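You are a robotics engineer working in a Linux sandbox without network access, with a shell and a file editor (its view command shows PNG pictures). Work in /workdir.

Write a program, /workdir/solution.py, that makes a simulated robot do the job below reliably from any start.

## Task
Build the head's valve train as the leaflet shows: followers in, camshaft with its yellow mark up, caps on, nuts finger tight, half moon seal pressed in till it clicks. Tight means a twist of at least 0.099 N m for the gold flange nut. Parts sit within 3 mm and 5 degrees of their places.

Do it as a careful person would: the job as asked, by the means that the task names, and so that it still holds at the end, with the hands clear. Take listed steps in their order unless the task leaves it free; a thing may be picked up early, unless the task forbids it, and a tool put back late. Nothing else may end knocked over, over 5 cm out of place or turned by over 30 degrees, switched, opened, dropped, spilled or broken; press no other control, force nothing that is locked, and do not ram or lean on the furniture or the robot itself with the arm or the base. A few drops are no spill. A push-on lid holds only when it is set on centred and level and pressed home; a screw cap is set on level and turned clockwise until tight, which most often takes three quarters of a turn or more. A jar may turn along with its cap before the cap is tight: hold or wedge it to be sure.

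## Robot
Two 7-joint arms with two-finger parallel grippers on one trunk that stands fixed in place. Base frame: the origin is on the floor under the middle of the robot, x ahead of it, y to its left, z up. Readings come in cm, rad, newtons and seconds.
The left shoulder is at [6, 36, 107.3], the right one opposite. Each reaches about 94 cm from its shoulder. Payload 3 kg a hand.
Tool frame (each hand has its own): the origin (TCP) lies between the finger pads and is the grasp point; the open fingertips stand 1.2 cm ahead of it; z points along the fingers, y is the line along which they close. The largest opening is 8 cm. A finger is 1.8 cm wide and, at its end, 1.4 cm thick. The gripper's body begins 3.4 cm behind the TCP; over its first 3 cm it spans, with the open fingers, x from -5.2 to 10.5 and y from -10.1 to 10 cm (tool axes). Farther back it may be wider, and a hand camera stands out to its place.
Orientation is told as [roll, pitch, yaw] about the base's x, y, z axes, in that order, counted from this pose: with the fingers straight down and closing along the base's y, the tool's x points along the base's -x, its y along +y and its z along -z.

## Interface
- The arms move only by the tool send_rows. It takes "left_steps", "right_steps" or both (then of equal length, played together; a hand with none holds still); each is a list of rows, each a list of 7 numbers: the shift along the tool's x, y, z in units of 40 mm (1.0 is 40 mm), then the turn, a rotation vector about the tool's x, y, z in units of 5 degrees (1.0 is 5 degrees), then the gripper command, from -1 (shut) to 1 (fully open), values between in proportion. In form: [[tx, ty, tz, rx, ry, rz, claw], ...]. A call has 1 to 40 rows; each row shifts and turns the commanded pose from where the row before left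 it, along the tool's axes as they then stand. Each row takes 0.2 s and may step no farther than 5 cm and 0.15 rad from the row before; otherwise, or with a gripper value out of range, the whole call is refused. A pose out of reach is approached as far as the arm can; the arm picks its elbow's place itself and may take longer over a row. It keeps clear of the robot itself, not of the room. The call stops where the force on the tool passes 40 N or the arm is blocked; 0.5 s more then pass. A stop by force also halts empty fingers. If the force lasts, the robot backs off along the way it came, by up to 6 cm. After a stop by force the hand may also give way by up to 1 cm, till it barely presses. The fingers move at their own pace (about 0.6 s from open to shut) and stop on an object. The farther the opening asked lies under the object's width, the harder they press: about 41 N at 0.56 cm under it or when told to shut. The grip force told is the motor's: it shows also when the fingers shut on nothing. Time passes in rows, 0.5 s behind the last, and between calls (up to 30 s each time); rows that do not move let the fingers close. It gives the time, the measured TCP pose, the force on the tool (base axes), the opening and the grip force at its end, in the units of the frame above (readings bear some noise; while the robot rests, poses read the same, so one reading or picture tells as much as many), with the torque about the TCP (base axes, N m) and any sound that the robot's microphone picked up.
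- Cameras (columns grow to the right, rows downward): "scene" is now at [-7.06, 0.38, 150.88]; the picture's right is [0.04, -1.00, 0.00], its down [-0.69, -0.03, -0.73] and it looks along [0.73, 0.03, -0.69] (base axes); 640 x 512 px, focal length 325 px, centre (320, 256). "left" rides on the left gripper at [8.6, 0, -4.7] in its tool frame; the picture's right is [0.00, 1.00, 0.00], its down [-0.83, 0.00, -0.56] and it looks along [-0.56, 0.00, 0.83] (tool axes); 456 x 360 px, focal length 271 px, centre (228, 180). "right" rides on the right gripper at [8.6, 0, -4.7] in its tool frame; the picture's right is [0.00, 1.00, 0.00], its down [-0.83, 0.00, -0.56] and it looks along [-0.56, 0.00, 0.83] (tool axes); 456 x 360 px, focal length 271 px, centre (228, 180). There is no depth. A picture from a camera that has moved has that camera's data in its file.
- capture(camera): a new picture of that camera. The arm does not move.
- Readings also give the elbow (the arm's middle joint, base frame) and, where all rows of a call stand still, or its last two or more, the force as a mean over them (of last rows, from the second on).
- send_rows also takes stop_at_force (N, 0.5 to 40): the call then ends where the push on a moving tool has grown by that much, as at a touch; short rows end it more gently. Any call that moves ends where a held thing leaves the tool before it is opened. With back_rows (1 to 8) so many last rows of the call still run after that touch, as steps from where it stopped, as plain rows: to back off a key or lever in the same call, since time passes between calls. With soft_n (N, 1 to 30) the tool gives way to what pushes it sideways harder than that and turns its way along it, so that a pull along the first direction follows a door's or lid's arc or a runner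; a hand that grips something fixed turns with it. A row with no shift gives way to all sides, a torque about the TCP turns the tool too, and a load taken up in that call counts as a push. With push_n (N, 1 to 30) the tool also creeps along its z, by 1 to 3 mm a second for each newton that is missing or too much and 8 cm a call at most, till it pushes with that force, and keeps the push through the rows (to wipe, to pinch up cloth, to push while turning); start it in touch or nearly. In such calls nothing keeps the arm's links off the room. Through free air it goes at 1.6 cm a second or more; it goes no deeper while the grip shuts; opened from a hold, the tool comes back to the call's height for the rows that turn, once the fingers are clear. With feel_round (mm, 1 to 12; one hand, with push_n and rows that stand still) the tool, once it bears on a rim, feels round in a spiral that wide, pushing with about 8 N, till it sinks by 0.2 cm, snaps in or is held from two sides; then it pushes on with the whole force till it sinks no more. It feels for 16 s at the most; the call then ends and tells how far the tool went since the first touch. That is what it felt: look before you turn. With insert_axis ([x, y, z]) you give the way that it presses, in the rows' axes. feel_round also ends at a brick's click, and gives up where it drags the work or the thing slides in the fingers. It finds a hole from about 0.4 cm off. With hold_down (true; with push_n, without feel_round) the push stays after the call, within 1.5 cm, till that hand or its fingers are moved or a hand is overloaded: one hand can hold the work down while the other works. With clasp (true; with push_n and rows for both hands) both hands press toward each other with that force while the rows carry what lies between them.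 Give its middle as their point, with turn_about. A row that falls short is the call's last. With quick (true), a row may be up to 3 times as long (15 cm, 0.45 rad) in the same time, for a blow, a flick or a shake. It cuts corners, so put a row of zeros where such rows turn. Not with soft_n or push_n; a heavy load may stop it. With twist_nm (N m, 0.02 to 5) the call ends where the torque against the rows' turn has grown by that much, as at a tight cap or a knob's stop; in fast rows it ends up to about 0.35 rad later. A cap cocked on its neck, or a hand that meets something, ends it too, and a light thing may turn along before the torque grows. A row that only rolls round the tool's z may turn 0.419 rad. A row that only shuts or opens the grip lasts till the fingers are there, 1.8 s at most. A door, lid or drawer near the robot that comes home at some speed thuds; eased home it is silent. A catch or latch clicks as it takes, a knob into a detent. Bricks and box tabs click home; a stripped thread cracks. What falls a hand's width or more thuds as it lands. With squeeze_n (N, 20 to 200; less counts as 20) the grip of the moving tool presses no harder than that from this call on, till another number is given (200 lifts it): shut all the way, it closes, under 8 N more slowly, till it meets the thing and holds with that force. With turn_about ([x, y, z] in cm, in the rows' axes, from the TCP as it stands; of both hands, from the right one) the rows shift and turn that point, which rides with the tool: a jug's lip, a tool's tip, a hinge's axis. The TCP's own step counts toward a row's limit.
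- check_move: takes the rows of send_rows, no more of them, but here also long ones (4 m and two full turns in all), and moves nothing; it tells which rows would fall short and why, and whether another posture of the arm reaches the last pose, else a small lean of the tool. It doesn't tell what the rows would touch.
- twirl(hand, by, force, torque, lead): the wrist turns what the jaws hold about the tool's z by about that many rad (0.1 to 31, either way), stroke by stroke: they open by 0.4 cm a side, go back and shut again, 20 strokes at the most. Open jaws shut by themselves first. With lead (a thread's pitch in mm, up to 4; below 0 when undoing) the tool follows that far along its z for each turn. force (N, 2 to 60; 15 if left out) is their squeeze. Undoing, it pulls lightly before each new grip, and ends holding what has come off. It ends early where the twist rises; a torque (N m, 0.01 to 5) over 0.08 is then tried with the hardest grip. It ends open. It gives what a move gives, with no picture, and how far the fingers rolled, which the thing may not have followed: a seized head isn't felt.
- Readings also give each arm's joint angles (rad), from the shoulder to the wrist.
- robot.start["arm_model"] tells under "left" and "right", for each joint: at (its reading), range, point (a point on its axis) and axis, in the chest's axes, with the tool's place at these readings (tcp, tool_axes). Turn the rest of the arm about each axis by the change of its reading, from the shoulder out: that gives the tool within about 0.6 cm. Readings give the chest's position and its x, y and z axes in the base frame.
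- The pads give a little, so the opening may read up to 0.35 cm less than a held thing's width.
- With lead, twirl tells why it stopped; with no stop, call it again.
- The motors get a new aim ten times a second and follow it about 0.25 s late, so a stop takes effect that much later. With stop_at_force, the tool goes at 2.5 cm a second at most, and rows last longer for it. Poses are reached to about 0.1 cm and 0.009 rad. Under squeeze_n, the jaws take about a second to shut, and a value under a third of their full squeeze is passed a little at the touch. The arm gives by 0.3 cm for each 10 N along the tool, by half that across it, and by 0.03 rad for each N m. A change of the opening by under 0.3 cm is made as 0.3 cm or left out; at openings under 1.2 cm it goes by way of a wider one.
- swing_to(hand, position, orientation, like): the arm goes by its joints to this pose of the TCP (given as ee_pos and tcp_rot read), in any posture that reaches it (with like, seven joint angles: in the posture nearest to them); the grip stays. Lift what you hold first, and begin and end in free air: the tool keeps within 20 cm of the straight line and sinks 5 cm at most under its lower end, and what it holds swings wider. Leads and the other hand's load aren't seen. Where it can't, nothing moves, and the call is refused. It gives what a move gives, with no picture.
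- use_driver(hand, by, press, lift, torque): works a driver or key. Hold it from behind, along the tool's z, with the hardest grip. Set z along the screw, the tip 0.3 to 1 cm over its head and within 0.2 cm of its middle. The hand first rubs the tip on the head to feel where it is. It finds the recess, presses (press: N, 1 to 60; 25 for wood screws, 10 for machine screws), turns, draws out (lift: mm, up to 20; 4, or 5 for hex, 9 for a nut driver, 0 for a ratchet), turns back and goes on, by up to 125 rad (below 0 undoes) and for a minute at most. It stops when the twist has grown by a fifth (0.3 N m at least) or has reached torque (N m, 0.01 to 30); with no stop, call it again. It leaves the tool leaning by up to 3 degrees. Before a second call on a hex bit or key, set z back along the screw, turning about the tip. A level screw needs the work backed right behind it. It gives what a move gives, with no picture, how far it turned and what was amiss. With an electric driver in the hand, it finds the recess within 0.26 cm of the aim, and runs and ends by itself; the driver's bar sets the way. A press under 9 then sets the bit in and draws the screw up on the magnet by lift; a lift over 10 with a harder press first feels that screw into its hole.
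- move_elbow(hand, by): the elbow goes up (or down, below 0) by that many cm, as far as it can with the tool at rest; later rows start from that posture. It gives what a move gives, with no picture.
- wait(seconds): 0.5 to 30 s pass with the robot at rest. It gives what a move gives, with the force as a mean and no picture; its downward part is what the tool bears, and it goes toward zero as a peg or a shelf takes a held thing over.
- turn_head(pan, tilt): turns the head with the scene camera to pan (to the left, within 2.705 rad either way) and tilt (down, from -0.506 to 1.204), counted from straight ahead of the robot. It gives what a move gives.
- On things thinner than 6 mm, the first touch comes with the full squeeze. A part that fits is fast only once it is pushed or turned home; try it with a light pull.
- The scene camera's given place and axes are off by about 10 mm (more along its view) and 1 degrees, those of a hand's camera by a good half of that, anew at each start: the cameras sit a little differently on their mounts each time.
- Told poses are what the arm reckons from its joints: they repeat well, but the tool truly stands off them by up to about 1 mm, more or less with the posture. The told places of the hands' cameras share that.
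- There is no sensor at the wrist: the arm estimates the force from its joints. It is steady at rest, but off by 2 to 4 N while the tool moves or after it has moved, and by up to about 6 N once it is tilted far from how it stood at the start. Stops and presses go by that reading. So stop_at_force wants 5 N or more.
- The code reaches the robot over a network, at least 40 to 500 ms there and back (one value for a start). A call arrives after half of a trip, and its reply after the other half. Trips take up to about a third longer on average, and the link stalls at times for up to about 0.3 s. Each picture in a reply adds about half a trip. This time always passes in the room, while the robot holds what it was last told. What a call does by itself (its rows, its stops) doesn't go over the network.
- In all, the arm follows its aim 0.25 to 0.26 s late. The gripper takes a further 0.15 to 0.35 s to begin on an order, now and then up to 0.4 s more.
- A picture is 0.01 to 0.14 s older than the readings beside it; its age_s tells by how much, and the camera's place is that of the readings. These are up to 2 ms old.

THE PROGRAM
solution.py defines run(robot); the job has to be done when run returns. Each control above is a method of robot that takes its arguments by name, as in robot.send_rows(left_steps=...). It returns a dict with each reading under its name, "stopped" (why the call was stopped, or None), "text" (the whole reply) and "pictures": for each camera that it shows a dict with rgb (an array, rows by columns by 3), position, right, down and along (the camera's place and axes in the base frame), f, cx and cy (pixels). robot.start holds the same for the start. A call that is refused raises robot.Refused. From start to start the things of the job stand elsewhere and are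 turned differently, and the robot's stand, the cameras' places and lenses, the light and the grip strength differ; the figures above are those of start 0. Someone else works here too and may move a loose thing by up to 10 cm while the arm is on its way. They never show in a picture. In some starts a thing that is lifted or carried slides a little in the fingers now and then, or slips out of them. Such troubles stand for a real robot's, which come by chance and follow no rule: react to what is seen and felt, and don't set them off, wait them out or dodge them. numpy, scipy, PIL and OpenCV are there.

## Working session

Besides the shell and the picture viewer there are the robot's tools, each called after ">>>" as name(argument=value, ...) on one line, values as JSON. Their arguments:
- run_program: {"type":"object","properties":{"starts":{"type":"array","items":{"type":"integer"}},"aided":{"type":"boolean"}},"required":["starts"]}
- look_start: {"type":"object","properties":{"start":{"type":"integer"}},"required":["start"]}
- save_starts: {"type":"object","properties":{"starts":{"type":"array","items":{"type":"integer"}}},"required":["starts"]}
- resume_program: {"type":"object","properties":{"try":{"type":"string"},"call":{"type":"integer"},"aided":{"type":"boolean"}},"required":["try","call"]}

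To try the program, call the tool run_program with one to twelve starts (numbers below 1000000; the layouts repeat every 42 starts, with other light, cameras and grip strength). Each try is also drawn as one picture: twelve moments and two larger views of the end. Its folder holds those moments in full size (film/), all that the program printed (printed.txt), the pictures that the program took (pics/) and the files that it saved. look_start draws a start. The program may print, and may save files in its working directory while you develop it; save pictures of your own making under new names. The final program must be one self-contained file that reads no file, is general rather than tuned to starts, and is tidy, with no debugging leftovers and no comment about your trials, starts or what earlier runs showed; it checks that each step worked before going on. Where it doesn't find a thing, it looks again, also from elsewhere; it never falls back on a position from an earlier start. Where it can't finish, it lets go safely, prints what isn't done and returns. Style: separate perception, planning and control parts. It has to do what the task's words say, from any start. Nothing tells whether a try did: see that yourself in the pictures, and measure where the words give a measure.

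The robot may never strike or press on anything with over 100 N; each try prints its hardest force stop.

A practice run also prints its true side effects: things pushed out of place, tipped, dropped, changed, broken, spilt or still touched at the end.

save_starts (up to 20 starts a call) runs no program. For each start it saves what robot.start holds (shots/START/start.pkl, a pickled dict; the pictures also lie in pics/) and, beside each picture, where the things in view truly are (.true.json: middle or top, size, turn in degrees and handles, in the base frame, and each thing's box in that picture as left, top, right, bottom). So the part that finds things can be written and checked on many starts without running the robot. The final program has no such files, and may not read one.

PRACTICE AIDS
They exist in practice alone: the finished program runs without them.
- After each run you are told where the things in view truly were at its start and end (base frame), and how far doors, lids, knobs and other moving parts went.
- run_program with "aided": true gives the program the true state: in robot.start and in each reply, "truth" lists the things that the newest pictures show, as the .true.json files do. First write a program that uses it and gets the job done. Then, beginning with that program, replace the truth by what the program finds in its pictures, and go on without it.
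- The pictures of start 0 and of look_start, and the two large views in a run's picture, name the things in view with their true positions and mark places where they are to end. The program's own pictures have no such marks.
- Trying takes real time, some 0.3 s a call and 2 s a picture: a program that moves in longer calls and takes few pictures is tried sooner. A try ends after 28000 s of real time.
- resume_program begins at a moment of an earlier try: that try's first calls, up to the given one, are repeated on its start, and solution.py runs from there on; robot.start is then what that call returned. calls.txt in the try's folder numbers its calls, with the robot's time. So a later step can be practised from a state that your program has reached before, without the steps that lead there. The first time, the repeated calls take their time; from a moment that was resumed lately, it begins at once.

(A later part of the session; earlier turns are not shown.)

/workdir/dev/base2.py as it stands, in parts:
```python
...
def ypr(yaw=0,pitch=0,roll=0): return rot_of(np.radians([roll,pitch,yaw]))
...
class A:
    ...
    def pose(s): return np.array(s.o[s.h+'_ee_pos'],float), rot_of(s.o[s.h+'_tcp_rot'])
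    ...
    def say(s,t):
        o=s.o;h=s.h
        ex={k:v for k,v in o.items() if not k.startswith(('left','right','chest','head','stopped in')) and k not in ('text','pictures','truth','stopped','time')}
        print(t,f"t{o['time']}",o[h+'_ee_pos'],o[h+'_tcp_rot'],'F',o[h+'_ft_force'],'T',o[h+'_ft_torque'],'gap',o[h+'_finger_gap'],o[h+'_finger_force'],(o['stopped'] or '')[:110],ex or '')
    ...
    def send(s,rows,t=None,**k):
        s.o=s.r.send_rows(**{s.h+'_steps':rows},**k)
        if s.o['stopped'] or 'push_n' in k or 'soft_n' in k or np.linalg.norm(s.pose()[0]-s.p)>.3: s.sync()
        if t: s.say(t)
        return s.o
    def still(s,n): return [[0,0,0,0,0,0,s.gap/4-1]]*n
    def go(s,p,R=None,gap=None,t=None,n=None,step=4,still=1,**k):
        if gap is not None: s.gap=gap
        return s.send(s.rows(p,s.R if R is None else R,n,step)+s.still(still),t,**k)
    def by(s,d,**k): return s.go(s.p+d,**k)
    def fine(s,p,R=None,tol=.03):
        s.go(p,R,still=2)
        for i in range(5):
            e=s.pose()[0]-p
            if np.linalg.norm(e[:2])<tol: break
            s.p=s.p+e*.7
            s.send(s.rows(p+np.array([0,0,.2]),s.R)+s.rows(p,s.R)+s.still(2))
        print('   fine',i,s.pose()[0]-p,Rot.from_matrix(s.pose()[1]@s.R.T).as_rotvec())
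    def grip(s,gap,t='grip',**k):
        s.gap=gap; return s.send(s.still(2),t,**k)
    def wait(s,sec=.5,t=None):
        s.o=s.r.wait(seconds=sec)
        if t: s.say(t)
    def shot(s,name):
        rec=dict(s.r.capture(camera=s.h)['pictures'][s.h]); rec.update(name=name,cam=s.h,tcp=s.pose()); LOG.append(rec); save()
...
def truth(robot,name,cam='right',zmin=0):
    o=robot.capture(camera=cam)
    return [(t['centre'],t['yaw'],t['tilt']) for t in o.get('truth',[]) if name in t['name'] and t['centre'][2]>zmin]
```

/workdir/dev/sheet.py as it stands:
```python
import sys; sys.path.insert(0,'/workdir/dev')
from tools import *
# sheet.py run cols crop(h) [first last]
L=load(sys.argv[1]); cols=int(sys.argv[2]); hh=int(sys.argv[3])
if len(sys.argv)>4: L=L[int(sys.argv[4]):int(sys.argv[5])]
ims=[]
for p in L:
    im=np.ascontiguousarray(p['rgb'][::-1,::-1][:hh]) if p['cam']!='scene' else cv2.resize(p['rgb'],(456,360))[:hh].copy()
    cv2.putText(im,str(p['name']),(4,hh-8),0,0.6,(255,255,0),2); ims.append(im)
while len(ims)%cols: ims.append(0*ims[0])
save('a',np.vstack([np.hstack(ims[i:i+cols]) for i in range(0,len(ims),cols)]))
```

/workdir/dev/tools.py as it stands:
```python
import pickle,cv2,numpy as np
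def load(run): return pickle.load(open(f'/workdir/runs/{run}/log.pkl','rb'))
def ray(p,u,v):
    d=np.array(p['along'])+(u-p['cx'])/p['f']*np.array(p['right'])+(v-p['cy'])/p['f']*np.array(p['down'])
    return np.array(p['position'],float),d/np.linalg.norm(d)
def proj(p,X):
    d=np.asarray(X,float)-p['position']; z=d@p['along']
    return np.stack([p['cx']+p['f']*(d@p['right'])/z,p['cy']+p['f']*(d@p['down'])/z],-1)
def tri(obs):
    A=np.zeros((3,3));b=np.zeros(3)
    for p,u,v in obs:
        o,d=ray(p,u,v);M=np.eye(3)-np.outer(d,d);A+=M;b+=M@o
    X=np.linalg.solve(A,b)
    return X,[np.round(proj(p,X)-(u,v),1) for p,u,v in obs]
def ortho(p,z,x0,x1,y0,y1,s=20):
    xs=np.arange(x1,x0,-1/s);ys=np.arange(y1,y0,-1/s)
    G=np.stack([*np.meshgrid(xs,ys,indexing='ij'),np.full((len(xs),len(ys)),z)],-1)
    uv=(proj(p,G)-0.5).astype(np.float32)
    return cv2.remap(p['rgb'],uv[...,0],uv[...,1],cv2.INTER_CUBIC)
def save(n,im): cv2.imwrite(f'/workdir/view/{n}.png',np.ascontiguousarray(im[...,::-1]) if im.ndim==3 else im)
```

```bash
cd /workdir; grep -E '^[01] ' runs/013_start0/printed.txt | cut -c1-150
```

```text
0 10 -10.1 [0.23, 0.18, -0.09] [-0.2, -1.0, 0.5] 1.26 20.8 None [] 
0 20 -20.2 [0.01, 0.4, 0.08] [0.4, -2.9, 0.3] 1.26 21.0 None [] [([77.1, -10.6, 86.6], -111.0, 0)]
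0 30 -30.2 [-0.11, 0.08, -0.05] [-0.4, -1.6, -1.3] 1.26 20.3 None [] 
0 40 -40.3 [0.16, 0.02, -0.08] [-0.3, -3.7, -1.4] 1.26 20.5 None [] [([77.1, -10.6, 86.6], -131.0, 0)]
0 50 -50.1 [0.25, 0.03, -0.09] [-1.6, -3.5, -1.8] 1.26 20.6 None [] 
0 60 -60.3 [0.02, 0.31, -0.01] [0.5, -1.7, -0.1] 1.26 20.8 None [] [([77.1, -10.6, 86.6], -151.0, 0)]
0 70 -69.8 [0.19, 0.32, -0.08] [-3.6, -2.5, 0.4] 1.26 20.4 None [] 
0 80 -80.0 [0.27, 0.06, 0.04] [-4.3, -4.4, -0.7] 1.26 20.8 None [] [([77.1, -10.6, 86.6], -170.0, 0)]
0 90 -89.8 [0.14, 0.32, 0.15] [-1.8, -2.8, 1.2] 1.3 22.3 None [] 
0 100 -99.9 [0.2, 0.06, 0.08] [-3.4, -2.3, 0.6] 1.37 22.0 None [] [([77.1, -10.6, 86.6], -176.0, 0)]
0 110 -109.9 [0.34, 0.3, -0.14] [-1.9, -1.0, 1.0] 1.42 20.8 None [] 
0 120 -120.1 [0.2, 0.17, -0.13] [-4.3, -2.3, -1.1] 1.43 20.4 None [] [([77.1, -10.6, 86.6], -176.0, 0)]
1 10 -10.1 [0.06, 0.14, -0.06] [-0.3, -1.8, -0.3] 1.39 18.3 None [] 
1 20 -20.4 [0.13, 0.16, -0.04] [0.6, -2.7, -0.7] 1.31 18.2 None [] [([77.1, -10.6, 86.6], -176.0, 0)]
1 30 -29.8 [0.22, 0.16, 0.16] [-0.6, -4.6, -0.5] 1.3 18.0 None [] 
1 40 -40.1 [0.13, 0.01, 0.13] [-0.1, -3.5, 0.8] 1.37 20.6 None [] [([77.1, -10.6, 86.6], -176.0, 0)]
1 50 -49.9 [0.09, 0.19, -0.08] [0.3, -2.9, 0.5] 1.42 20.4 None [] 
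1 60 -60.0 [0.26, 0.32, -0.12] [-0.4, -3.5, -0.6] 1.43 20.9 None [] [([77.1, -10.6, 86.6], -176.0, 0)]
1 70 -70.0 [0.02, 0.0, 0.04] [-2.9, -1.5, -0.1] 1.39 19.3 None [] 
1 80 -80.1 [0.2, 0.16, 0.04] [-1.7, -3.1, 0.1] 1.3 19.4 None [] [([77.1, -10.6, 86.6], -176.0, 0)]
1 90 -89.7 [0.23, 0.04, 0.15] [-2.5, -2.6, 0.0] 1.3 18.4 None [] 
1 100 -99.7 [0.13, 0.15, 0.1] [-3.3, 0.3, 0.3] 1.36 22.2 None [] [([77.1, -10.6, 86.6], -176.0, 0)]
1 110 -109.9 [0.14, 0.18, 0.03] [2.2, 2.4, -0.3] 1.42 20.1 None [] 
1 120 -120.0 [0.1, 0.33, 0.03] [-1.1, -0.1, 0.5] 1.43 21.0 None [] [([77.1, -10.6, 86.6], -176.0, 0)]
```

```bash
cd /workdir; cat > dev/e10.py <<'EOF'
HC=np.array([79.54,-1.0,0])
def fol(robot,c,cam): return [t for t in truth(robot,'follower',cam) if np.hypot(t[0][0]-c[0],t[0][1]-c[1])<2.5 and t[0][2]>73]
def pick(a,c,R,z=75.9):
    a.go([c[0],c[1],92],R,gap=4.2); a.go([c[0],c[1],80]); a.shot('pre')
    a.fine(np.array([c[0],c[1],z+1.2])); a.go([c[0],c[1],z],n=4,stop_at_force=10,t='at')
    a.grip(0); a.go([c[0],c[1],92])
def insert(robot,a,Y,R,off,feel):
    c=HC+[off[0],Y+off[1],0]
    a.go(c+[0,0,92],R); a.fine(c+[0,0,85.2]); a.shot('near')
    a.by([0,0,-1.3],n=8,stop_at_force=6,t='down',still=0); a.wait(t='w')
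    if a.pose()[0][2]>84.1:
        ax=a.R.T@[0,0,-1]
        a.send(a.still(3),'feel',push_n=8,feel_round=feel,insert_axis=[float(v) for v in ax]); print(a.o['text'].split('\n')[0][:600])
    a.shot('in'); print(fol(robot,c,a.h))
    a.grip(3.5); a.go([*a.p[:2],92]); a.shot('after'); print('RESULT',Y,fol(robot,c,a.h))
def relay(robot,l,r,c,s):
    pick(l,c,ypr(0))
    l.go([*s,92]); l.go([*s,76],step=1.5,stop_at_force=15,t='relay low'); l.by([0,0,-1.2],n=8,stop_at_force=6,t='relay down',still=0); l.shot('relay')
    z=l.pose()[0][2]
    l.grip(4.2); l.go([*s,94]); l.go([58,32,100])
    print(fol(robot,s,'left'))
    pick(r,s,ypr(0),z=z)
def run(robot):
    l=A(robot,'left'); r=A(robot,'right')
    pick(l,(77.1,26.4),ypr(90)); insert(robot,l,12.15,ypr(90),(0,.2),4)
    pick(l,(76.5,20.2),ypr(90)); insert(robot,l,6.85,ypr(90),(.12,0),2)
    pick(l,(71.1,26.9),ypr(90,15)); insert(robot,l,2.65,ypr(90,15),(-.1,-.1),3)
    relay(robot,l,r,(70.5,20.8),(69.8,0)); insert(robot,r,-12.15,ypr(90),(0,0),3); r.go([58,-32,100],ypr(0))
    relay(robot,l,r,(64.6,21.3),(69.8,0)); insert(robot,r,-6.85,ypr(90),(0,0),3); r.go([58,-32,100],ypr(0))
    pick(l,(65.1,27.5),ypr(0))
    s=(69.5,0)
    l.go([*s,92]); l.go([*s,76],step=1.5,stop_at_force=15,t='relay low'); l.by([0,0,-1.2],n=8,stop_at_force=6,t='relay down',still=0)
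    z=l.pose()[0][2]
    l.grip(4.2); l.go([*s,94]); l.go([58,32,100])
    pick(r,s,ypr(0,-15),z=z); insert(robot,r,-2.65,ypr(90,-15),(0,0),3); r.go([58,-32,100],ypr(0))
EOF
cat dev/base2.py dev/e10.py > solution.py
```

```text
(no output)
```

>>> run_program(starts=[0], aided=true)

```text
start 0: the program ran to its end; ended at 292 s after 198 calls; force stops 1, the hardest at 40 N; side effects: none; picture: runs/014_start0/film.png
truly, at the start (base frame, cm): cam follower middle [65.1, 27.5, 74.3], turned -95.0 degrees; cam follower middle [64.6, 21.3, 74.3], turned -95.0 degrees; cam follower middle [71.1, 26.9, 74.3], turned -95.0 degrees; cam follower middle [70.5, 20.8, 74.3], turned -95.0 degrees; cam follower middle [77.1, 26.4, 74.3], turned -95.0 degrees; cam follower middle [76.5, 20.2, 74.3], turned -95.0 degrees; new camshaft middle [64.5, -1.0, 76.2], turned -90.0 degrees; cam cap middle [70.5, -27.6, 73.8], turned -2.0 degrees; cam cap middle [75.1, -27.8, 73.8], turned -2.0 degrees; cam cap middle [79.7, -27.9, 73.8], turned -2.0 degrees; gold flange nut middle [61.4, -22.9, 73.3], turned -92.0 degrees; gold flange nut middle [61.3, -27.4, 73.3], turned -92.0 degrees; gold flange nut middle [61.2, -31.9, 73.3], turned -92.0 degrees; gold flange nut middle [66.0, -23.0, 73.3], turned -92.0 degrees; gold flange nut middle [65.9, -27.5, 73.3], turned -92.0 degrees; gold flange nut middle [65.8, -32.0, 73.3], turned -92.0 degrees
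truly, at the end (base frame, cm): cam follower middle [69.9, 0.3, 73.5], turned -36.0 degrees; cam follower middle [71.5, 3.1, 73.3], turned -74.0 degrees; cam follower middle [79.5, 1.7, 81.0], turned -95.0 degrees; cam follower middle [69.7, -8.2, 73.3], turned -102.0 degrees; cam follower middle [79.5, 11.3, 81.0], turned -93.0 degrees; cam follower middle [79.5, 5.9, 81.0], turned -95.0 degrees; new camshaft middle [64.5, -1.0, 76.2], turned -90.0 degrees; cam cap middle [70.5, -27.6, 73.8], turned -2.0 degrees; cam cap middle [75.1, -27.8, 73.8], turned -2.0 degrees; cam cap middle [79.7, -27.9, 73.8], turned -2.0 degrees; gold flange nut middle [61.4, -22.9, 73.3], turned -92.0 degrees; gold flange nut middle [61.3, -27.4, 73.3], turned -92.0 degrees; gold flange nut middle [61.2, -31.9, 73.3], turned -92.0 degrees; gold flange nut middle [66.0, -23.0, 73.3], turned -92.0 degrees; gold flange nut middle [65.9, -27.5, 73.3], turned -92.0 degrees; gold flange nut middle [65.8, -32.0, 73.3], turned -92.0 degrees
] gap 0.0 31.4  {'stops so far': '1, the hardest at 40 N'}
   fine 0 [-0.02 -0.02  0.03] [-0.005  0.005 -0.004]
down t222.4 [79.46, -7.82, 83.93] [0.005, 0.005, 1.567] F [0.1, 0.1, 0.5] T [0.13, 0.16, 0.01] gap 0.0 30.8  {'stops so far': '1, the hardest at 40 N'}
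w t223.6 [79.46, -7.83, 83.96] [0.005, 0.005, 1.567] F [0.0, 0.1, 0.5] T [0.13, 0.15, 0.02] gap 0.0 31.2  {'stops so far': '1, the hardest at 40 N'}
[]
grip t225.8 [79.46, -7.84, 83.96] [0.005, -0.003, 1.567] F [0.1, 0.9, 0.6] T [0.03, 0.14, -0.09] gap 3.5 0.1  {'stops so far': '1, the hardest at 40 N'}
RESULT -6.85 []
   fine 2 [ 0.    0.02 -0.  ] [0.    0.007 0.   ]
at t240.2 [65.05, 27.52, 75.86] [0.0, 0.007, 0.0] F [-0.6, 1.3, 0.0] T [-0.25, -0.23, 0.08] gap 4.19 0.0  {'stops so far': '1, the hardest at 40 N'}
grip t242.1 [65.05, 27.52, 75.86] [0.0, 0.007, 0.0] F [-0.6, 1.2, 0.0] T [-0.2, -0.22, 0.08] gap 2.87 40.8  {'stops so far': '1, the hardest at 40 N'}
relay low t252.5 [69.53, -0.1, 79.53] [-0.003, -0.003, -0.001] F [-0.9, -0.1, 0.7] T [0.08, -0.21, 0.15] gap 2.89 40.9 stopped in row 10 (left hand): the force on the tool changed by as much as was asked; the commanded pose now l {'stops so far': '1, the hardest at 40 N'}
relay down t254.0 [69.5, -0.05, 79.54] [-0.001, 0.0, -0.002] F [0.2, -0.2, 0.5] T [-0.02, -0.2, 0.24] gap 2.89 41.1 stopped in row 4 (left hand): the force on the tool changed by as much as was asked; the commanded pose now li {'stops so far': '1, the hardest at 40 N'}
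grip t255.5 [69.51, -0.05, 79.57] [0.0, 0.009, -0.002] F [0.1, 0.2, 0.4] T [-0.03, -0.14, 0.23] gap 4.19 0.0  {'stops so far': '1, the hardest at 40 N'}
   fine 3 [ 0.   -0.01  0.03] [-0.    -0.    -0.004]
at t272.0 [69.48, 0.03, 79.59] [0.0, -0.262, -0.004] F [-0.7, -1.4, 1.4] T [0.15, 0.1, 0.14] gap 4.2 0.1  {'stops so far': '1, the hardest at 40 N'}
grip t273.4 [69.48, 0.03, 79.61] [0.0, -0.264, -0.005] F [-0.7, -1.3, 1.4] T [0.14, 0.11, 0.14] gap 0.0 29.9  {'stops so far': '1, the hardest at 40 N'}
   fine 1 [0.   0.02 0.  ] [ 0.004 -0.    -0.007]
down t283.9 [79.49, -3.55, 83.88] [0.0, -0.266, 1.564] F [0.9, 1.4, 0.8] T [0.06, 0.13, 0.16] gap 0.0 30.1  {'stops so far': '1, the hardest at 40 N'}
w t285.1 [79.5, -3.56, 83.9] [0.0, -0.266, 1.564] F [1.0, 1.4, 0.7] T [0.07, 0.13, 0.16] gap 0.0 30.3  {'stops so far': '1, the hardest at 40 N'}
[]
grip t287.1 [79.5, -3.56, 83.9] [0.0, -0.266, 1.564] F [1.0, 1.4, 0.7] T [0.07, 0.13, 0.16] gap 3.5 0.0  {'stops so far': '1, the hardest at 40 N'}
RESULT -2.65 []
```

```bash
cd /workdir; sed -e "s/{'stops so far[^}]*}//" runs/014_start0/printed.txt | grep -v '^grip' | cut -c1-420 | head -42; sed -i "s/'stopped','time')}/'stopped','time','stops so far')}/" dev/base2.py
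```

```text
   fine 4 [0.   0.03 0.02] [-0.002  0.002  0.   ]
at t15.3 [77.12, 26.43, 75.96] [0.002, 0.002, 1.571] F [-1.0, 2.0, -0.7] T [-0.26, -0.5, 0.14] gap 4.2 0.0  
   fine 2 [0.   0.   0.05] [-0.002  0.002  0.   ]
down t27.7 [79.5, 11.35, 83.84] [0.002, 0.004, 1.569] F [-0.5, -0.2, -2.3] T [-0.25, -0.27, 0.05] gap 2.89 41.1  
w t28.9 [79.5, 11.35, 83.85] [0.002, 0.006, 1.571] F [-0.7, -0.7, -2.3] T [-0.24, -0.24, 0.05] gap 2.89 41.0  
[([79.5, 11.3, 82.2], -95.0, 0)]
RESULT 12.15 [([79.5, 11.3, 81.0], -93.0, 0)]
   fine 4 [ 0.04  0.04 -0.02] [-0.004 -0.001  0.   ]
at t46.7 [76.54, 20.24, 76.51] [-0.003, 0.009, 1.566] F [-1.4, 0.7, -0.6] T [-0.17, -0.11, -0.02] gap 4.19 0.0 stopped in row 5 (left hand): the force on the tool changed by as much as was asked; the commanded pose now li 
   fine 0 [-0.   -0.01 -0.07] [ 0.     0.    -0.002]
down t54.9 [79.67, 5.84, 84.94] [0.0, 0.0, 1.569] F [-0.1, 0.8, -0.7] T [-0.12, -0.14, 0.22] gap 2.86 41.1 stopped in row 5 (left hand): the force on the tool changed by as much as was asked; the commanded pose now li 
w t56.1 [79.68, 5.85, 84.96] [0.0, 0.0, 1.569] F [0.0, 0.8, -0.6] T [-0.13, -0.15, 0.21] gap 2.86 40.8  
feel t59.8 [79.5, 5.88, 83.2] [-0.003, 0.0, 1.571] F [0.3, 0.6, 0.9] T [-0.16, -0.07, 0.03] gap 2.86 40.5 stopped in row 3 (left hand): it sank and bears again, or is held from two sides; the commanded pose is now th {'the left tool went since the first touch': [-0.15, 0.04, -1.72], 'stops so far': '1, the hardest at 40 N'}
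time: 59.8
[([79.5, 5.9, 81.0], -95.0, 0)]
RESULT 6.85 [([79.5, 5.9, 81.0], -95.0, 0)]
   fine 4 [ 0.02  0.02 -0.06] [-0.    -0.005 -0.004]
at t78.2 [71.1, 26.92, 75.9] [-0.005, 0.262, 1.566] F [-0.5, 1.1, -0.1] T [-0.13, -0.19, 0.09] gap 4.16 0.0  
   fine 2 [ 0.02 -0.02  0.04] [-0.    -0.005 -0.004]
down t92.3 [79.51, 1.62, 83.9] [-0.005, 0.26, 1.566] F [0.5, 3.6, -0.6] T [0.08, -0.2, 0.1] gap 2.89 40.7  
w t93.5 [79.52, 1.61, 83.88] [-0.005, 0.258, 1.565] F [0.8, 3.5, -1.4] T [0.06, -0.2, 0.11] gap 2.89 40.6  
[([79.5, 1.7, 82.3], -95.0, 0)]
RESULT 2.65 [([79.5, 1.7, 81.0], -95.0, 0)]
   fine 0 [ 0.01  0.   -0.02] [ 0.    -0.002  0.002]
at t105.2 [70.51, 20.83, 75.85] [0.0, 0.0, 0.002] F [-1.5, 0.6, -0.2] T [-0.11, -0.37, -0.01] gap 4.19 0.1  
relay low t117.1 [69.83, -0.05, 79.5] [-0.003, -0.016, -0.002] F [-1.9, -0.3, 2.0] T [-0.01, -0.37, 0.18] gap 2.87 40.9 stopped in row 10 (left hand): the force on the tool changed by as much as was asked; the commanded pose now l 
relay down t118.4 [69.78, -0.01, 79.51] [0.0, -0.009, 0.002] F [-0.5, 0.2, 0.4] T [-0.07, -0.19, 0.1] gap 2.87 41.3 stopped in row 3 (left hand): the force on the tool changed by as much as was asked; the commanded pose now li 
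[([70.5, -1.1, 73.3], -95.0, 0)]
   fine 4 [-0.06  0.02 -0.05] [0.    0.    0.002]
at t139.9 [69.77, 0.02, 79.56] [0.0, -0.004, 0.0] F [1.3, -0.6, 3.6] T [0.06, 0.18, 0.1] gap 4.2 0.2  
   fine 4 [ 0.05 -0.03 -0.02] [-0.002  0.002  0.   ]
down t157.9 [79.58, -13.18, 83.89] [0.002, 0.002, 1.571] F [-0.1, -3.2, 1.9] T [0.48, 0.11, 0.05] gap 0.0 30.0  
w t159.1 [79.58, -13.19, 83.9] [0.002, 0.002, 1.571] F [-0.1, -3.2, 1.9] T [0.48, 0.11, 0.05] gap 0.0 29.3  
[]
RESULT -12.15 []
   fine 4 [-0.09  0.01  0.03] [ 0.     0.003 -0.005]
at t180.2 [64.58, 21.31, 75.88] [0.0, 0.003, -0.005] F [-0.6, 1.6, -0.3] T [-0.2, -0.18, 0.13] gap 4.18 0.1  
relay low t192.4 [69.88, -0.05, 79.53] [0.0, -0.003, 0.0] F [-0.6, 1.1, 0.1] T [-0.16, -0.35, 0.02] gap 2.89 40.9 stopped in row 10 (left hand): the force on the tool changed by as much as was asked; the commanded pose now l 
relay down t193.8 [69.81, -0.01, 79.53] [0.0, -0.002, 0.0] F [-0.9, 1.1, 0.2] T [-0.15, -0.37, 0.04] gap 2.89 41.2 stopped in row 3 (left hand): the force on the tool changed by as much as was asked; the commanded pose now li 
[([70.7, -1.1, 73.3], -98.0, 0)]
   fine 3 [0.01 0.01 0.01] [ 0.     0.002 -0.002]
at t212.0 [69.74, -0.0, 79.58] [0.0, 0.002, -0.002] F [1.5, -0.3, 1.1] T [0.21, 0.23, 0.01] gap 4.2 0.2  
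```

```bash
cd /workdir; python - <<'EOF'
import sys; sys.path.insert(0,'dev')
from tools import *
L=load('014_start0'); print([(i,p['name'],p['cam']) for i,p in enumerate(L)])
EOF
ls runs/014_start0/film; python dev/sheet.py 014_start0 3 360 12 15
```

```text
[(0, 'pre', 'left'), (1, 'near', 'left'), (2, 'in', 'left'), (3, 'after', 'left'), (4, 'pre', 'left'), (5, 'near', 'left'), (6, 'in', 'left'), (7, 'after', 'left'), (8, 'pre', 'left'), (9, 'near', 'left'), (10, 'in', 'left'), (11, 'after', 'left'), (12, 'pre', 'left'), (13, 'relay', 'left'), (14, 'pre', 'right'), (15, 'near', 'right'), (16, 'in', 'right'), (17, 'after', 'right'), (18, 'pre', 'left'), (19, 'relay', 'left'), (20, 'pre', 'right'), (21, 'near', 'right'), (22, 'in', 'right'), (23, 'after', 'right'), (24, 'pre', 'left'), (25, 'pre', 'right'), (26, 'near', 'right'), (27, 'in', 'right'), (28, 'after', 'right')]
00_0s.png
01_17s.png
02_41s.png
03_60s.png
04_78s.png
05_95s.png
06_124s.png
07_148s.png
08_176s.png
09_209s.png
10_260s.png
11_292s.png
```

View /workdir/runs/014_start0/film.png

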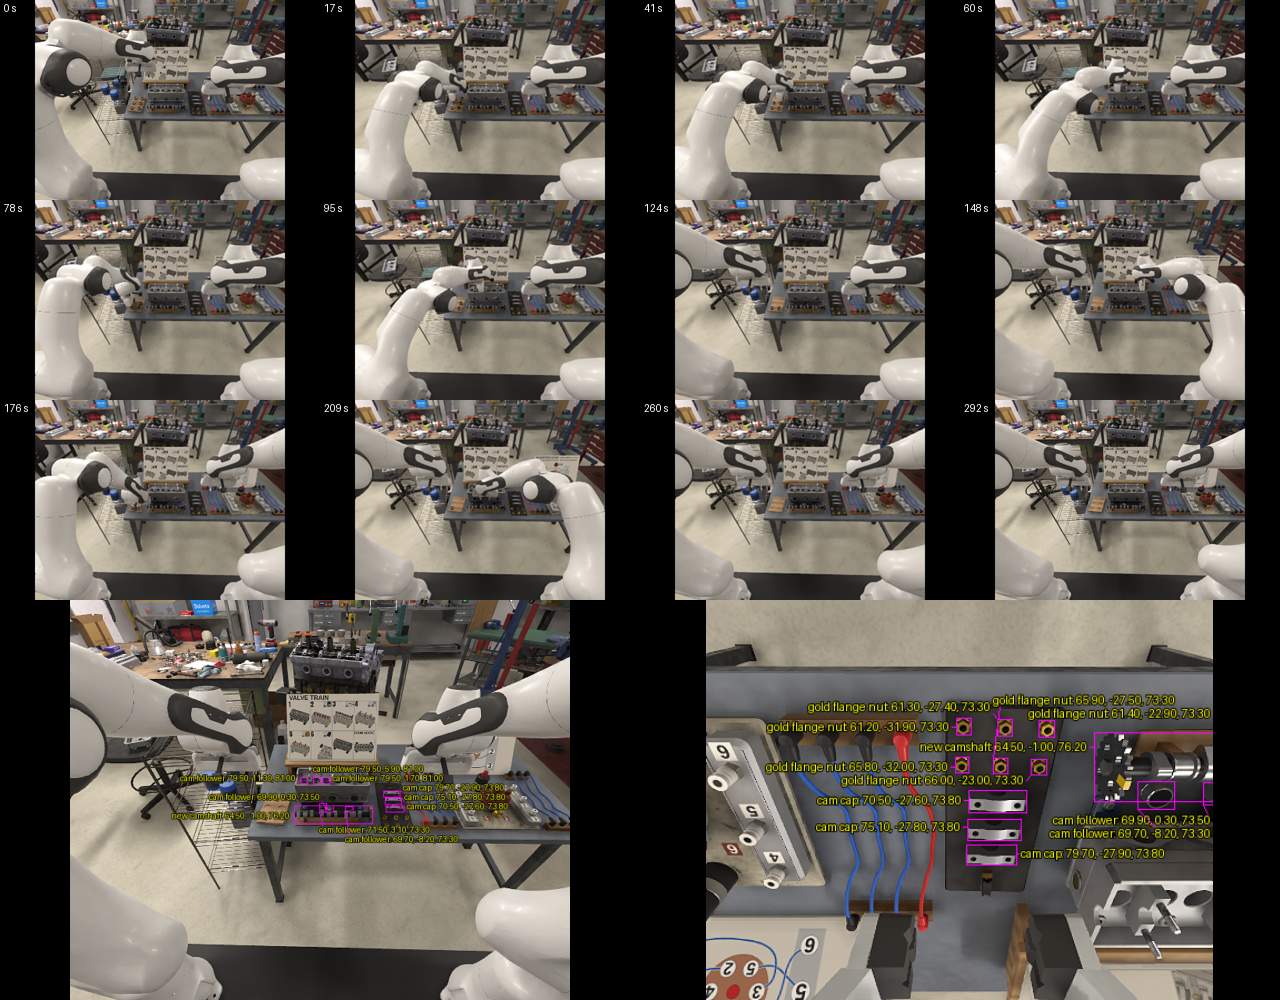

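View /workdir/view/a.png

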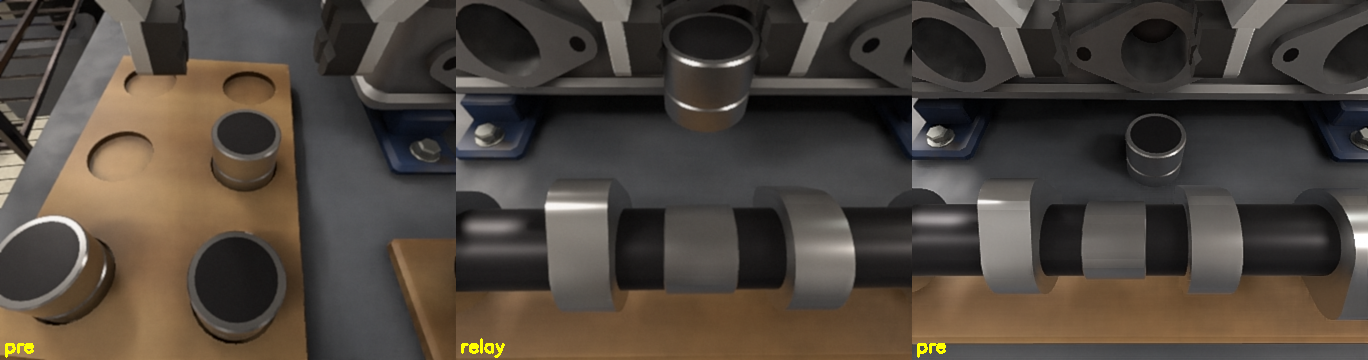

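```bash
cd /workdir; cat > dev/e11.py <<'EOF'
def probe(a,x,y,R,z0,z1,tag):
    a.go([x,y,z0],R,gap=0); a.go([x,y,z1],step=.5,stop_at_force=7,still=0)
    o=a.o; print(tag,o[a.h+'_ee_pos'],o[a.h+'_ft_torque'],'TOUCH' if o['stopped'] else '-')
    a.go([x,y,z0])
def run(robot):
    l=A(robot,'left'); r=A(robot,'right')
    l.go([55,40,105])
    r.go([79.5,-18,95],ypr(90))
    for d in (1.5,2,2.5,3,3.5,4,4.5,5,5.5,6): probe(r,79.5,-16.35-d,ypr(90),83,76.5,f'back {d}')
    r.go([79.5,-22,92]); r.go([70,-18,92],ypr(0))
    for y0 in (0,2,4,6,8,10): probe(r,70,-16.35-y0,ypr(0),83,76.5,f'side {y0}')
    r.go([70,-22,92]); r.go([70,-22,92],ypr(-90))
    for y0 in (1,2,3,4,5): probe(r,73.5-y0,-22,ypr(-90),83,77,f'cam {y0}')
    r.go([70,-22,92]); r.go([70,-1,92],ypr(0))
    for y in (-1,-5.5):
        for x in (72.2,71.5,70.8,70,69.3,68.7,68.2): probe(r,x,y,ypr(0),87,76.5,f'front {x} {y}')
    r.go([68,-1,92])
    for x in (71,70,69): probe(r,x,-1,ypr(0,-15),87,75,f'front tilted {x}')
EOF
cat dev/base2.py dev/e11.py > solution.py
```

```text
(no output)
```

>>> run_program(starts=[0], aided=true)

```text
start 0: the program ran to its end; ended at 242 s after 123 calls; force stops 0; side effects: none; picture: runs/015_start0/film.png
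truly, at the start (base frame, cm): cam follower middle [65.1, 27.5, 74.3], turned -95.0 degrees; cam follower middle [64.6, 21.3, 74.3], turned -95.0 degrees; cam follower middle [71.1, 26.9, 74.3], turned -95.0 degrees; cam follower middle [70.5, 20.8, 74.3], turned -95.0 degrees; cam follower middle [77.1, 26.4, 74.3], turned -95.0 degrees; cam follower middle [76.5, 20.2, 74.3], turned -95.0 degrees; new camshaft middle [64.5, -1.0, 76.2], turned -90.0 degrees; cam cap middle [70.5, -27.6, 73.8], turned -2.0 degrees; cam cap middle [75.1, -27.8, 73.8], turned -2.0 degrees; cam cap middle [79.7, -27.9, 73.8], turned -2.0 degrees; gold flange nut middle [61.4, -22.9, 73.3], turned -92.0 degrees; gold flange nut middle [61.3, -27.4, 73.3], turned -92.0 degrees; gold flange nut middle [61.2, -31.9, 73.3], turned -92.0 degrees; gold flange nut middle [66.0, -23.0, 73.3], turned -92.0 degrees; gold flange nut middle [65.9, -27.5, 73.3], turned -92.0 degrees; gold flange nut middle [65.8, -32.0, 73.3], turned -92.0 degrees
truly, at the end (base frame, cm): cam follower middle [65.1, 27.5, 74.3], turned -95.0 degrees; cam follower middle [64.6, 21.3, 74.3], turned -95.0 degrees; cam follower middle [71.1, 26.9, 74.3], turned -95.0 degrees; cam follower middle [70.5, 20.8, 74.3], turned -95.0 degrees; cam follower middle [77.1, 26.4, 74.3], turned -95.0 degrees; cam follower middle [76.5, 20.2, 74.3], turned -95.0 degrees; new camshaft middle [64.5, -1.0, 76.2], turned -90.0 degrees; cam cap middle [70.5, -27.6, 73.8], turned -2.0 degrees; cam cap middle [75.1, -27.8, 73.8], turned -2.0 degrees; cam cap middle [79.7, -27.9, 73.8], turned -2.0 degrees; half moon seal middle [86.2, -28.1, 73.7], turned -92.0 degrees; camshaft rest middle [64.4, 1.1, 73.8], turned -90.0 degrees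; follower block middle [70.8, 23.9, 72.7], turned -95.0 degrees; cam cap board middle [74.2, -27.7, 72.8], turned -92.0 degrees; valve train leaflet middle [104.4, -1.0, 94.3], turned -90.0 degrees; red ignition lead middle [77.6, -37.1, 73.8]
back 1.5 [79.58, -17.83, 80.65] [0.11, -0.07, 0.05] TOUCH
back 2 [79.39, -18.41, 77.0] [0.13, 0.31, 0.16] TOUCH
back 2.5 [79.52, -18.8, 77.02] [0.26, 0.3, 0.13] TOUCH
back 3 [79.5, -19.4, 79.56] [0.2, -0.05, -0.05] TOUCH
back 3.5 [79.51, -19.79, 79.56] [0.08, 0.06, 0.02] TOUCH
back 4 [79.58, -20.3, 79.62] [0.07, 0.33, 0.01] TOUCH
back 4.5 [79.43, -20.92, 79.56] [0.05, 0.23, 0.04] TOUCH
back 5 [79.54, -21.38, 79.56] [0.34, 0.14, 0.04] TOUCH
back 5.5 [79.5, -21.84, 76.48] [0.17, 0.31, 0.03] -
back 6 [79.49, -22.34, 76.53] [0.03, 0.15, -0.04] -
side 0 [70.01, -16.24, 79.57] [0.25, 0.0, -0.03] TOUCH
side 2 [69.91, -18.36, 76.52] [0.27, 0.15, 0.12] -
side 4 [69.96, -20.43, 76.46] [0.14, 0.15, 0.1] -
side 6 [69.97, -22.43, 76.45] [0.07, 0.06, 0.04] -
side 8 [69.94, -24.43, 76.48] [0.01, 0.1, 0.02] -
side 10 [69.96, -26.41, 76.5] [0.11, 0.05, 0.21] -
cam 1 [72.48, -22.04, 79.17] [0.12, 0.34, -0.04] TOUCH
cam 2 [71.44, -22.1, 76.99] [0.13, 0.1, 0.08] -
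cam 3 [70.46, -22.02, 77.04] [0.15, 0.11, 0.14] -
cam 4 [69.43, -22.08, 77.05] [0.09, 0.16, 0.09] -
cam 5 [68.43, -22.03, 77.01] [0.2, 0.37, 0.02] -
front 72.2 -1 [72.16, -0.89, 82.8] [0.18, 0.16, 0.05] TOUCH
front 71.5 -1 [71.51, -1.11, 82.6] [0.0, 0.06, -0.01] TOUCH
front 70.8 -1 [70.85, -0.9, 79.55] [0.04, 0.3, 0.0] TOUCH
front 70 -1 [69.98, -1.06, 79.56] [0.26, 0.16, 0.09] TOUCH
front 69.3 -1 [69.3, -0.97, 79.61] [0.2, 0.12, -0.09] TOUCH
front 68.7 -1 [68.75, -1.02, 79.56] [0.05, 0.06, 0.07] TOUCH
front 68.2 -1 [68.21, -0.96, 79.55] [0.27, 0.17, -0.05] TOUCH
front 72.2 -5.5 [72.22, -5.59, 80.67] [0.27, 0.02, -0.03] TOUCH
front 71.5 -5.5 [71.43, -5.49, 79.64] [0.21, 0.21, -0.09] TOUCH
front 70.8 -5.5 [70.78, -5.43, 79.57] [0.34, 0.1, 0.01] TOUCH
front 70 -5.5 [70.06, -5.5, 79.56] [0.4, 0.09, 0.09] TOUCH
front 69.3 -5.5 [69.27, -5.52, 79.6] [0.07, 0.29, -0.15] TOUCH
front 68.7 -5.5 [68.69, -5.55, 79.56] [0.25, 0.16, 0.05] TOUCH
front 68.2 -5.5 [68.24, -5.49, 79.56] [0.19, 0.05, 0.0] TOUCH
front tilted 71 [70.88, -1.05, 78.79] [0.09, 0.22, 0.02] TOUCH
front tilted 70 [70.03, -0.96, 78.56] [-0.06, 0.23, 0.19] TOUCH
front tilted 69 [68.95, -1.06, 75.08] [0.15, 0.16, 0.23] -
```

```bash
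cd /workdir; cat > dev/e12.py <<'EOF'
def run(robot):
    l=A(robot,'left'); r=A(robot,'right')
    l.go([55,40,105])
    S=np.array([86.2,-28.1,74.4])
    def view(a,P,yaw,pitch,dist,name,v=0):
        R=ypr(yaw,pitch); cam=R@np.array([-.5617,0,.8274]); 
        p=P-cam*dist-R@np.array([8.6,0,-4.7])
        a.go([*a.p[:2],96],gap=8); a.go([*p[:2],96],R); a.go(p,still=2,stop_at_force=10,t=name); a.shot(name)
    view(r,S,0,-10,13,'s0'); view(r,S,60,-10,14,'s60'); view(r,S,-60,-10,14,'s-60'); view(r,S,90,0,14,'s90'); view(r,S,180,34,13,'top')
    r.go([*r.p[:2],100]); r.go([55,-35,100],ypr(90)); 
    N=np.array([79.54,14.07,83.5])
    view(l,N,-90,0,15,'n-90'); view(l,N,0,0,15,'n0'); view(l,N,-150,34,14,'ntop')
EOF
cat dev/base2.py dev/e12.py > solution.py
```

```text
(no output)
```

>>> run_program(starts=[0], aided=true)

```text
start 0: the program ran to its end; ended at 99 s after 35 calls; force stops 0; side effects: none; picture: runs/016_start0/film.png
truly, at the start (base frame, cm): cam follower middle [65.1, 27.5, 74.3], turned -95.0 degrees; cam follower middle [64.6, 21.3, 74.3], turned -95.0 degrees; cam follower middle [71.1, 26.9, 74.3], turned -95.0 degrees; cam follower middle [70.5, 20.8, 74.3], turned -95.0 degrees; cam follower middle [77.1, 26.4, 74.3], turned -95.0 degrees; cam follower middle [76.5, 20.2, 74.3], turned -95.0 degrees; new camshaft middle [64.5, -1.0, 76.2], turned -90.0 degrees; cam cap middle [70.5, -27.6, 73.8], turned -2.0 degrees; cam cap middle [75.1, -27.8, 73.8], turned -2.0 degrees; cam cap middle [79.7, -27.9, 73.8], turned -2.0 degrees; gold flange nut middle [61.4, -22.9, 73.3], turned -92.0 degrees; gold flange nut middle [61.3, -27.4, 73.3], turned -92.0 degrees; gold flange nut middle [61.2, -31.9, 73.3], turned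 -92.0 degrees; gold flange nut middle [66.0, -23.0, 73.3], turned -92.0 degrees; gold flange nut middle [65.9, -27.5, 73.3], turned -92.0 degrees; gold flange nut middle [65.8, -32.0, 73.3], turned -92.0 degrees
truly, at the end (base frame, cm): cam follower middle [65.1, 27.5, 74.3], turned -95.0 degrees; cam follower middle [64.6, 21.3, 74.3], turned -95.0 degrees; cam follower middle [71.1, 26.9, 74.3], turned -95.0 degrees; cam follower middle [70.5, 20.8, 74.3], turned -95.0 degrees; cam follower middle [77.1, 26.4, 74.3], turned -95.0 degrees; cam follower middle [76.5, 20.2, 74.3], turned -95.0 degrees; new camshaft middle [64.5, -1.0, 76.2], turned -90.0 degrees; cam cap middle [70.5, -27.6, 73.8], turned -2.0 degrees; cam cap middle [75.1, -27.8, 73.8], turned -2.0 degrees; cam cap middle [79.7, -27.9, 73.8], turned -2.0 degrees; gold flange nut middle [61.4, -22.9, 73.3], turned -92.0 degrees; gold flange nut middle [61.3, -27.4, 73.3], turned -92.0 degrees; gold flange nut middle [61.2, -31.9, 73.3], turned -92.0 degrees; gold flange nut middle [66.0, -23.0, 73.3], turned -92.0 degrees; gold flange nut middle [65.9, -27.5, 73.3], turned -92.0 degrees; gold flange nut middle [65.8, -32.0, 73.3], turned -92.0 degrees
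s0 t14.2 [86.39, -28.18, 80.56] [0.003, -0.173, -0.004] F [0.3, -0.3, 1.3] T [0.02, 0.16, 0.19] gap 8.0 0.0  
s60 t25.6 [85.93, -28.58, 81.23] [-0.004, -0.173, 1.045] F [0.0, 0.1, -0.4] T [0.22, -0.01, 0.0] gap 8.0 0.1  
s-60 t38.4 [85.89, -27.73, 81.29] [0.002, -0.173, -1.049] F [1.4, -0.3, -0.5] T [0.05, 0.19, 0.02] gap 8.0 0.2  
s90 t51.7 [86.18, -27.42, 81.31] [-0.014, -0.006, 1.435] F [0.3, -0.4, -0.3] T [0.18, 0.15, 0.01] gap 8.0 0.2  
top t65.3 [81.75, -28.09, 78.72] [0.0, 0.597, 3.136] F [1.8, -3.1, -0.7] T [0.18, 0.15, 0.43] gap 8.0 0.1  
n-90 t80.2 [79.57, 13.9, 91.2] [0.002, 0.0, -1.574] F [-1.3, 1.6, 0.1] T [-0.03, -0.36, 0.15] gap 8.0 0.0  
n0 t88.1 [79.74, 14.08, 91.25] [-0.002, -0.003, 0.0] F [-0.7, 1.6, -0.6] T [-0.18, -0.08, 0.11] gap 8.0 0.1  
ntop t98.2 [75.64, 11.87, 88.77] [0.005, 0.59, -2.613] F [-2.8, 0.7, 0.0] T [0.04, -0.23, 0.1] gap 8.0 0.1
```

```bash
cd /workdir; python - <<'EOF'
import sys; sys.path.insert(0,'dev')
from tools import *
L=load('016_start0')
ims=[]
for p in L:
    P=[86.2,-28.1,74] if p['cam']=='right' else [79.54,14.07,83.5]
    u,v=proj(p,P); u=int(np.clip(u,70,386)); v=int(np.clip(v,70,290))
    im=p['rgb'][v-70:v+70,u-70:u+70][::-1,::-1]
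    im=cv2.resize((255*(im/255.)**.6).astype(np.uint8),None,fx=2.5,fy=2.5,interpolation=cv2.INTER_CUBIC); cv2.putText(im,p['name'],(4,20),0,.6,(255,255,0),2); ims.append(im)
save('a',np.vstack([np.hstack(ims[:4]),np.hstack(ims[4:8])]))
EOF
```

```text
(no output)
```

View /workdir/view/a.png

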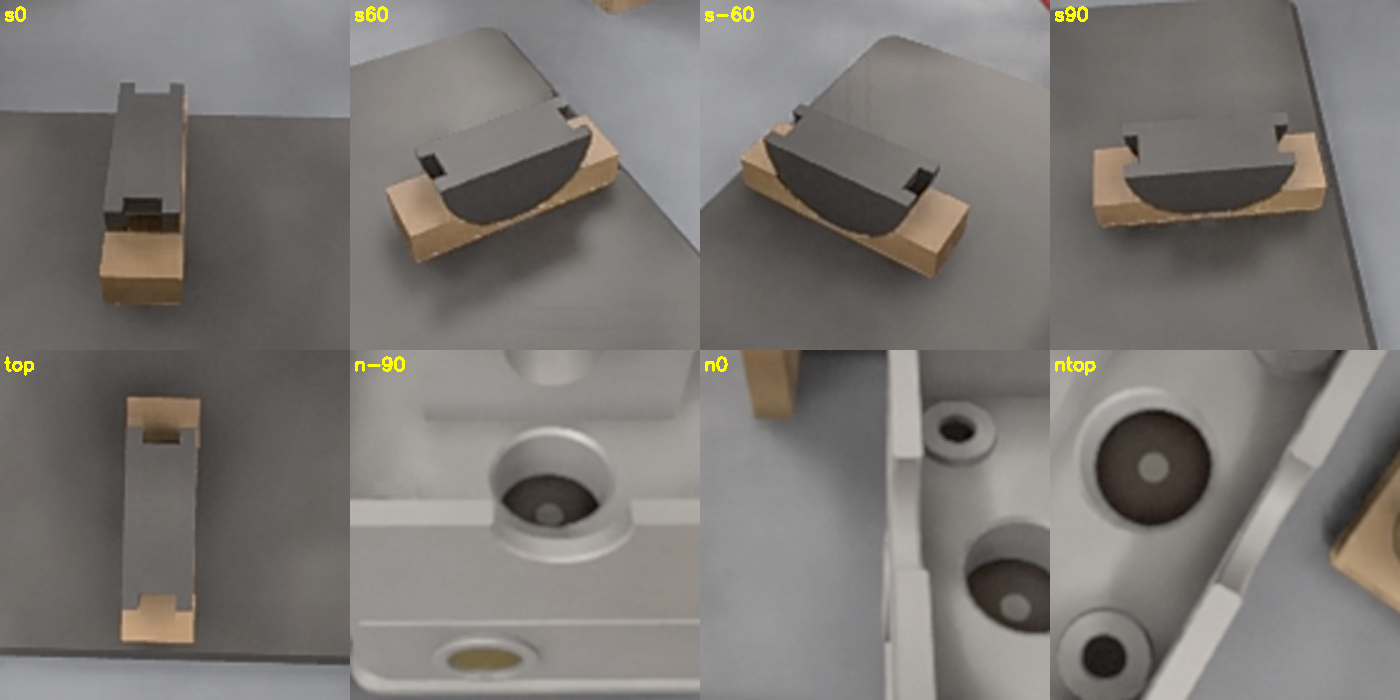

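```bash
cd /workdir; cat > dev/e13.py <<'EOF'
HC=np.array([79.54,-1.0,0])
def tr(robot,n,c,cam): return [t for t in truth(robot,n,cam) if np.hypot(t[0][0]-c[0],t[0][1]-c[1])<3]
def low(t): t=np.radians(abs(t)); return 1.2*np.cos(t)+.9*np.sin(t)
def pick(a,c,R,z,gap,sq=200,up=94):
    a.go([*a.p[:2],up]); a.go([c[0],c[1],up],R,gap=gap); a.go([c[0],c[1],z+4],stop_at_force=20,still=0); a.shot('pre')
    a.fine(np.array([c[0],c[1],z+1.8])); a.go([c[0],c[1],z],n=4,stop_at_force=10,t='at')
    a.grip(0,squeeze_n=sq); a.wait(.7); a.go([c[0],c[1],up],t='up')
def feel(a,mm,n=8):
    a.send(a.still(3),'feel',push_n=n,feel_round=mm,insert_axis=[float(v) for v in a.R.T@[0,0,-1]])
def stroke(a,c,y0,y1,t,z0,z1):
    rows=[]; n=int(np.ceil(abs(y1-y0)/7.5))
    for i in range(1,n+1): rows+=a.rows([c[0],c[1],z0+(z1-z0)*i/n],ypr(y0+(y1-y0)*i/n,t),n=1)
    return rows
def run(robot):
    l=A(robot,'left'); r=A(robot,'right')
    l.go([55,40,105])
    R=ypr(90,0,-25); c=np.array([64.5,-4.35,76.2])-.3*R[:,2]
    pick(r,c,R,c[2],4.5); r.shot('cam up')
    c=HC+[0,-4.75,84.05]-.3*R[:,2]
    r.go([*c[:2],94]); r.fine(c+[0,0,2.2]); r.shot('near'); r.by([0,0,-2.6],n=13,stop_at_force=12,t='down'); r.wait(t='w')
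    r.grip(3.4); r.by([0,0,10]); print(truth(robot,'new cam'))
    for p,Y,t,off in (((70.5,-27.6),9.5,24,0),((75.1,-27.8),0,14,.15),((79.7,-27.9),-9.5,0,-.25)):
        z=74.1+low(t)
        pick(r,p,ypr(88,t),z,3); c=HC+[off,Y,z-72.8]
        r.go([*c[:2],94],ypr(180,t)); r.fine(c+[0,0,87.8]); r.shot('cap near')
        r.by([0,0,-2.8],n=14,stop_at_force=7,t='down'); 
        if r.p[2]-c[2]>86: feel(r,4)
        r.grip(2.6); r.by([0,0,7]); r.shot('cap after'); print('CAP',tr(robot,'cam cap',c,'right'))
    t=-26; z=73.15+low(t)
    pick(r,(65.9,-27.5),ypr(-2,t),z,2.6); c=HC+[2.4+.12,9.5,z-72.8]
    r.go([*c[:2],94],ypr(60,t)); r.fine(c+[0,0,87.8]); r.shot('nut near')
    r.by([0,0,-1.4],n=10,stop_at_force=6,t='down'); r.wait(t='w')
    feel(r,3); r.wait(t='w'); r.shot('nut on'); print(tr(robot,'nut',c,'right'))
    c=r.p.copy()
    for k in range(6):
        r.send(stroke(r,c,60,0,t,c[2]-.02*k-.05,c[2]-.02*k-.07)+r.still(1),'stroke'); print(tr(robot,'nut',c,'right'))
        r.grip(2.1); r.send(stroke(r,c,0,60,t,c[2]-.02*k-.07,c[2]-.02*k-.07)+r.still(1)); r.grip(0,t=None)
    r.grip(2.1); r.by([0,0,6]); r.shot('nut after')
    # seal
    t=-15; z=73.7+low(t)
    pick(r,(86.2,-28.1),ypr(-2,t),z,2.6,sq=25); r.shot('seal held')
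    s=(61.5,-17.5)
    r.go([*s,94],ypr(0,t)); r.go([*s,z+1],stop_at_force=20,still=0,t='low'); r.by([0,0,-2.5],n=12,stop_at_force=6,t='set'); z2=r.pose()[0][2]-z
    r.grip(2.6); r.by([0,0,5]); r.shot('seal set'); print(z2,tr(robot,'seal',s,'right')); r.by([0,0,15]); r.go([55,-38,100])
EOF
cat dev/base2.py dev/e13.py > solution.py
```

```text
(no output)
```

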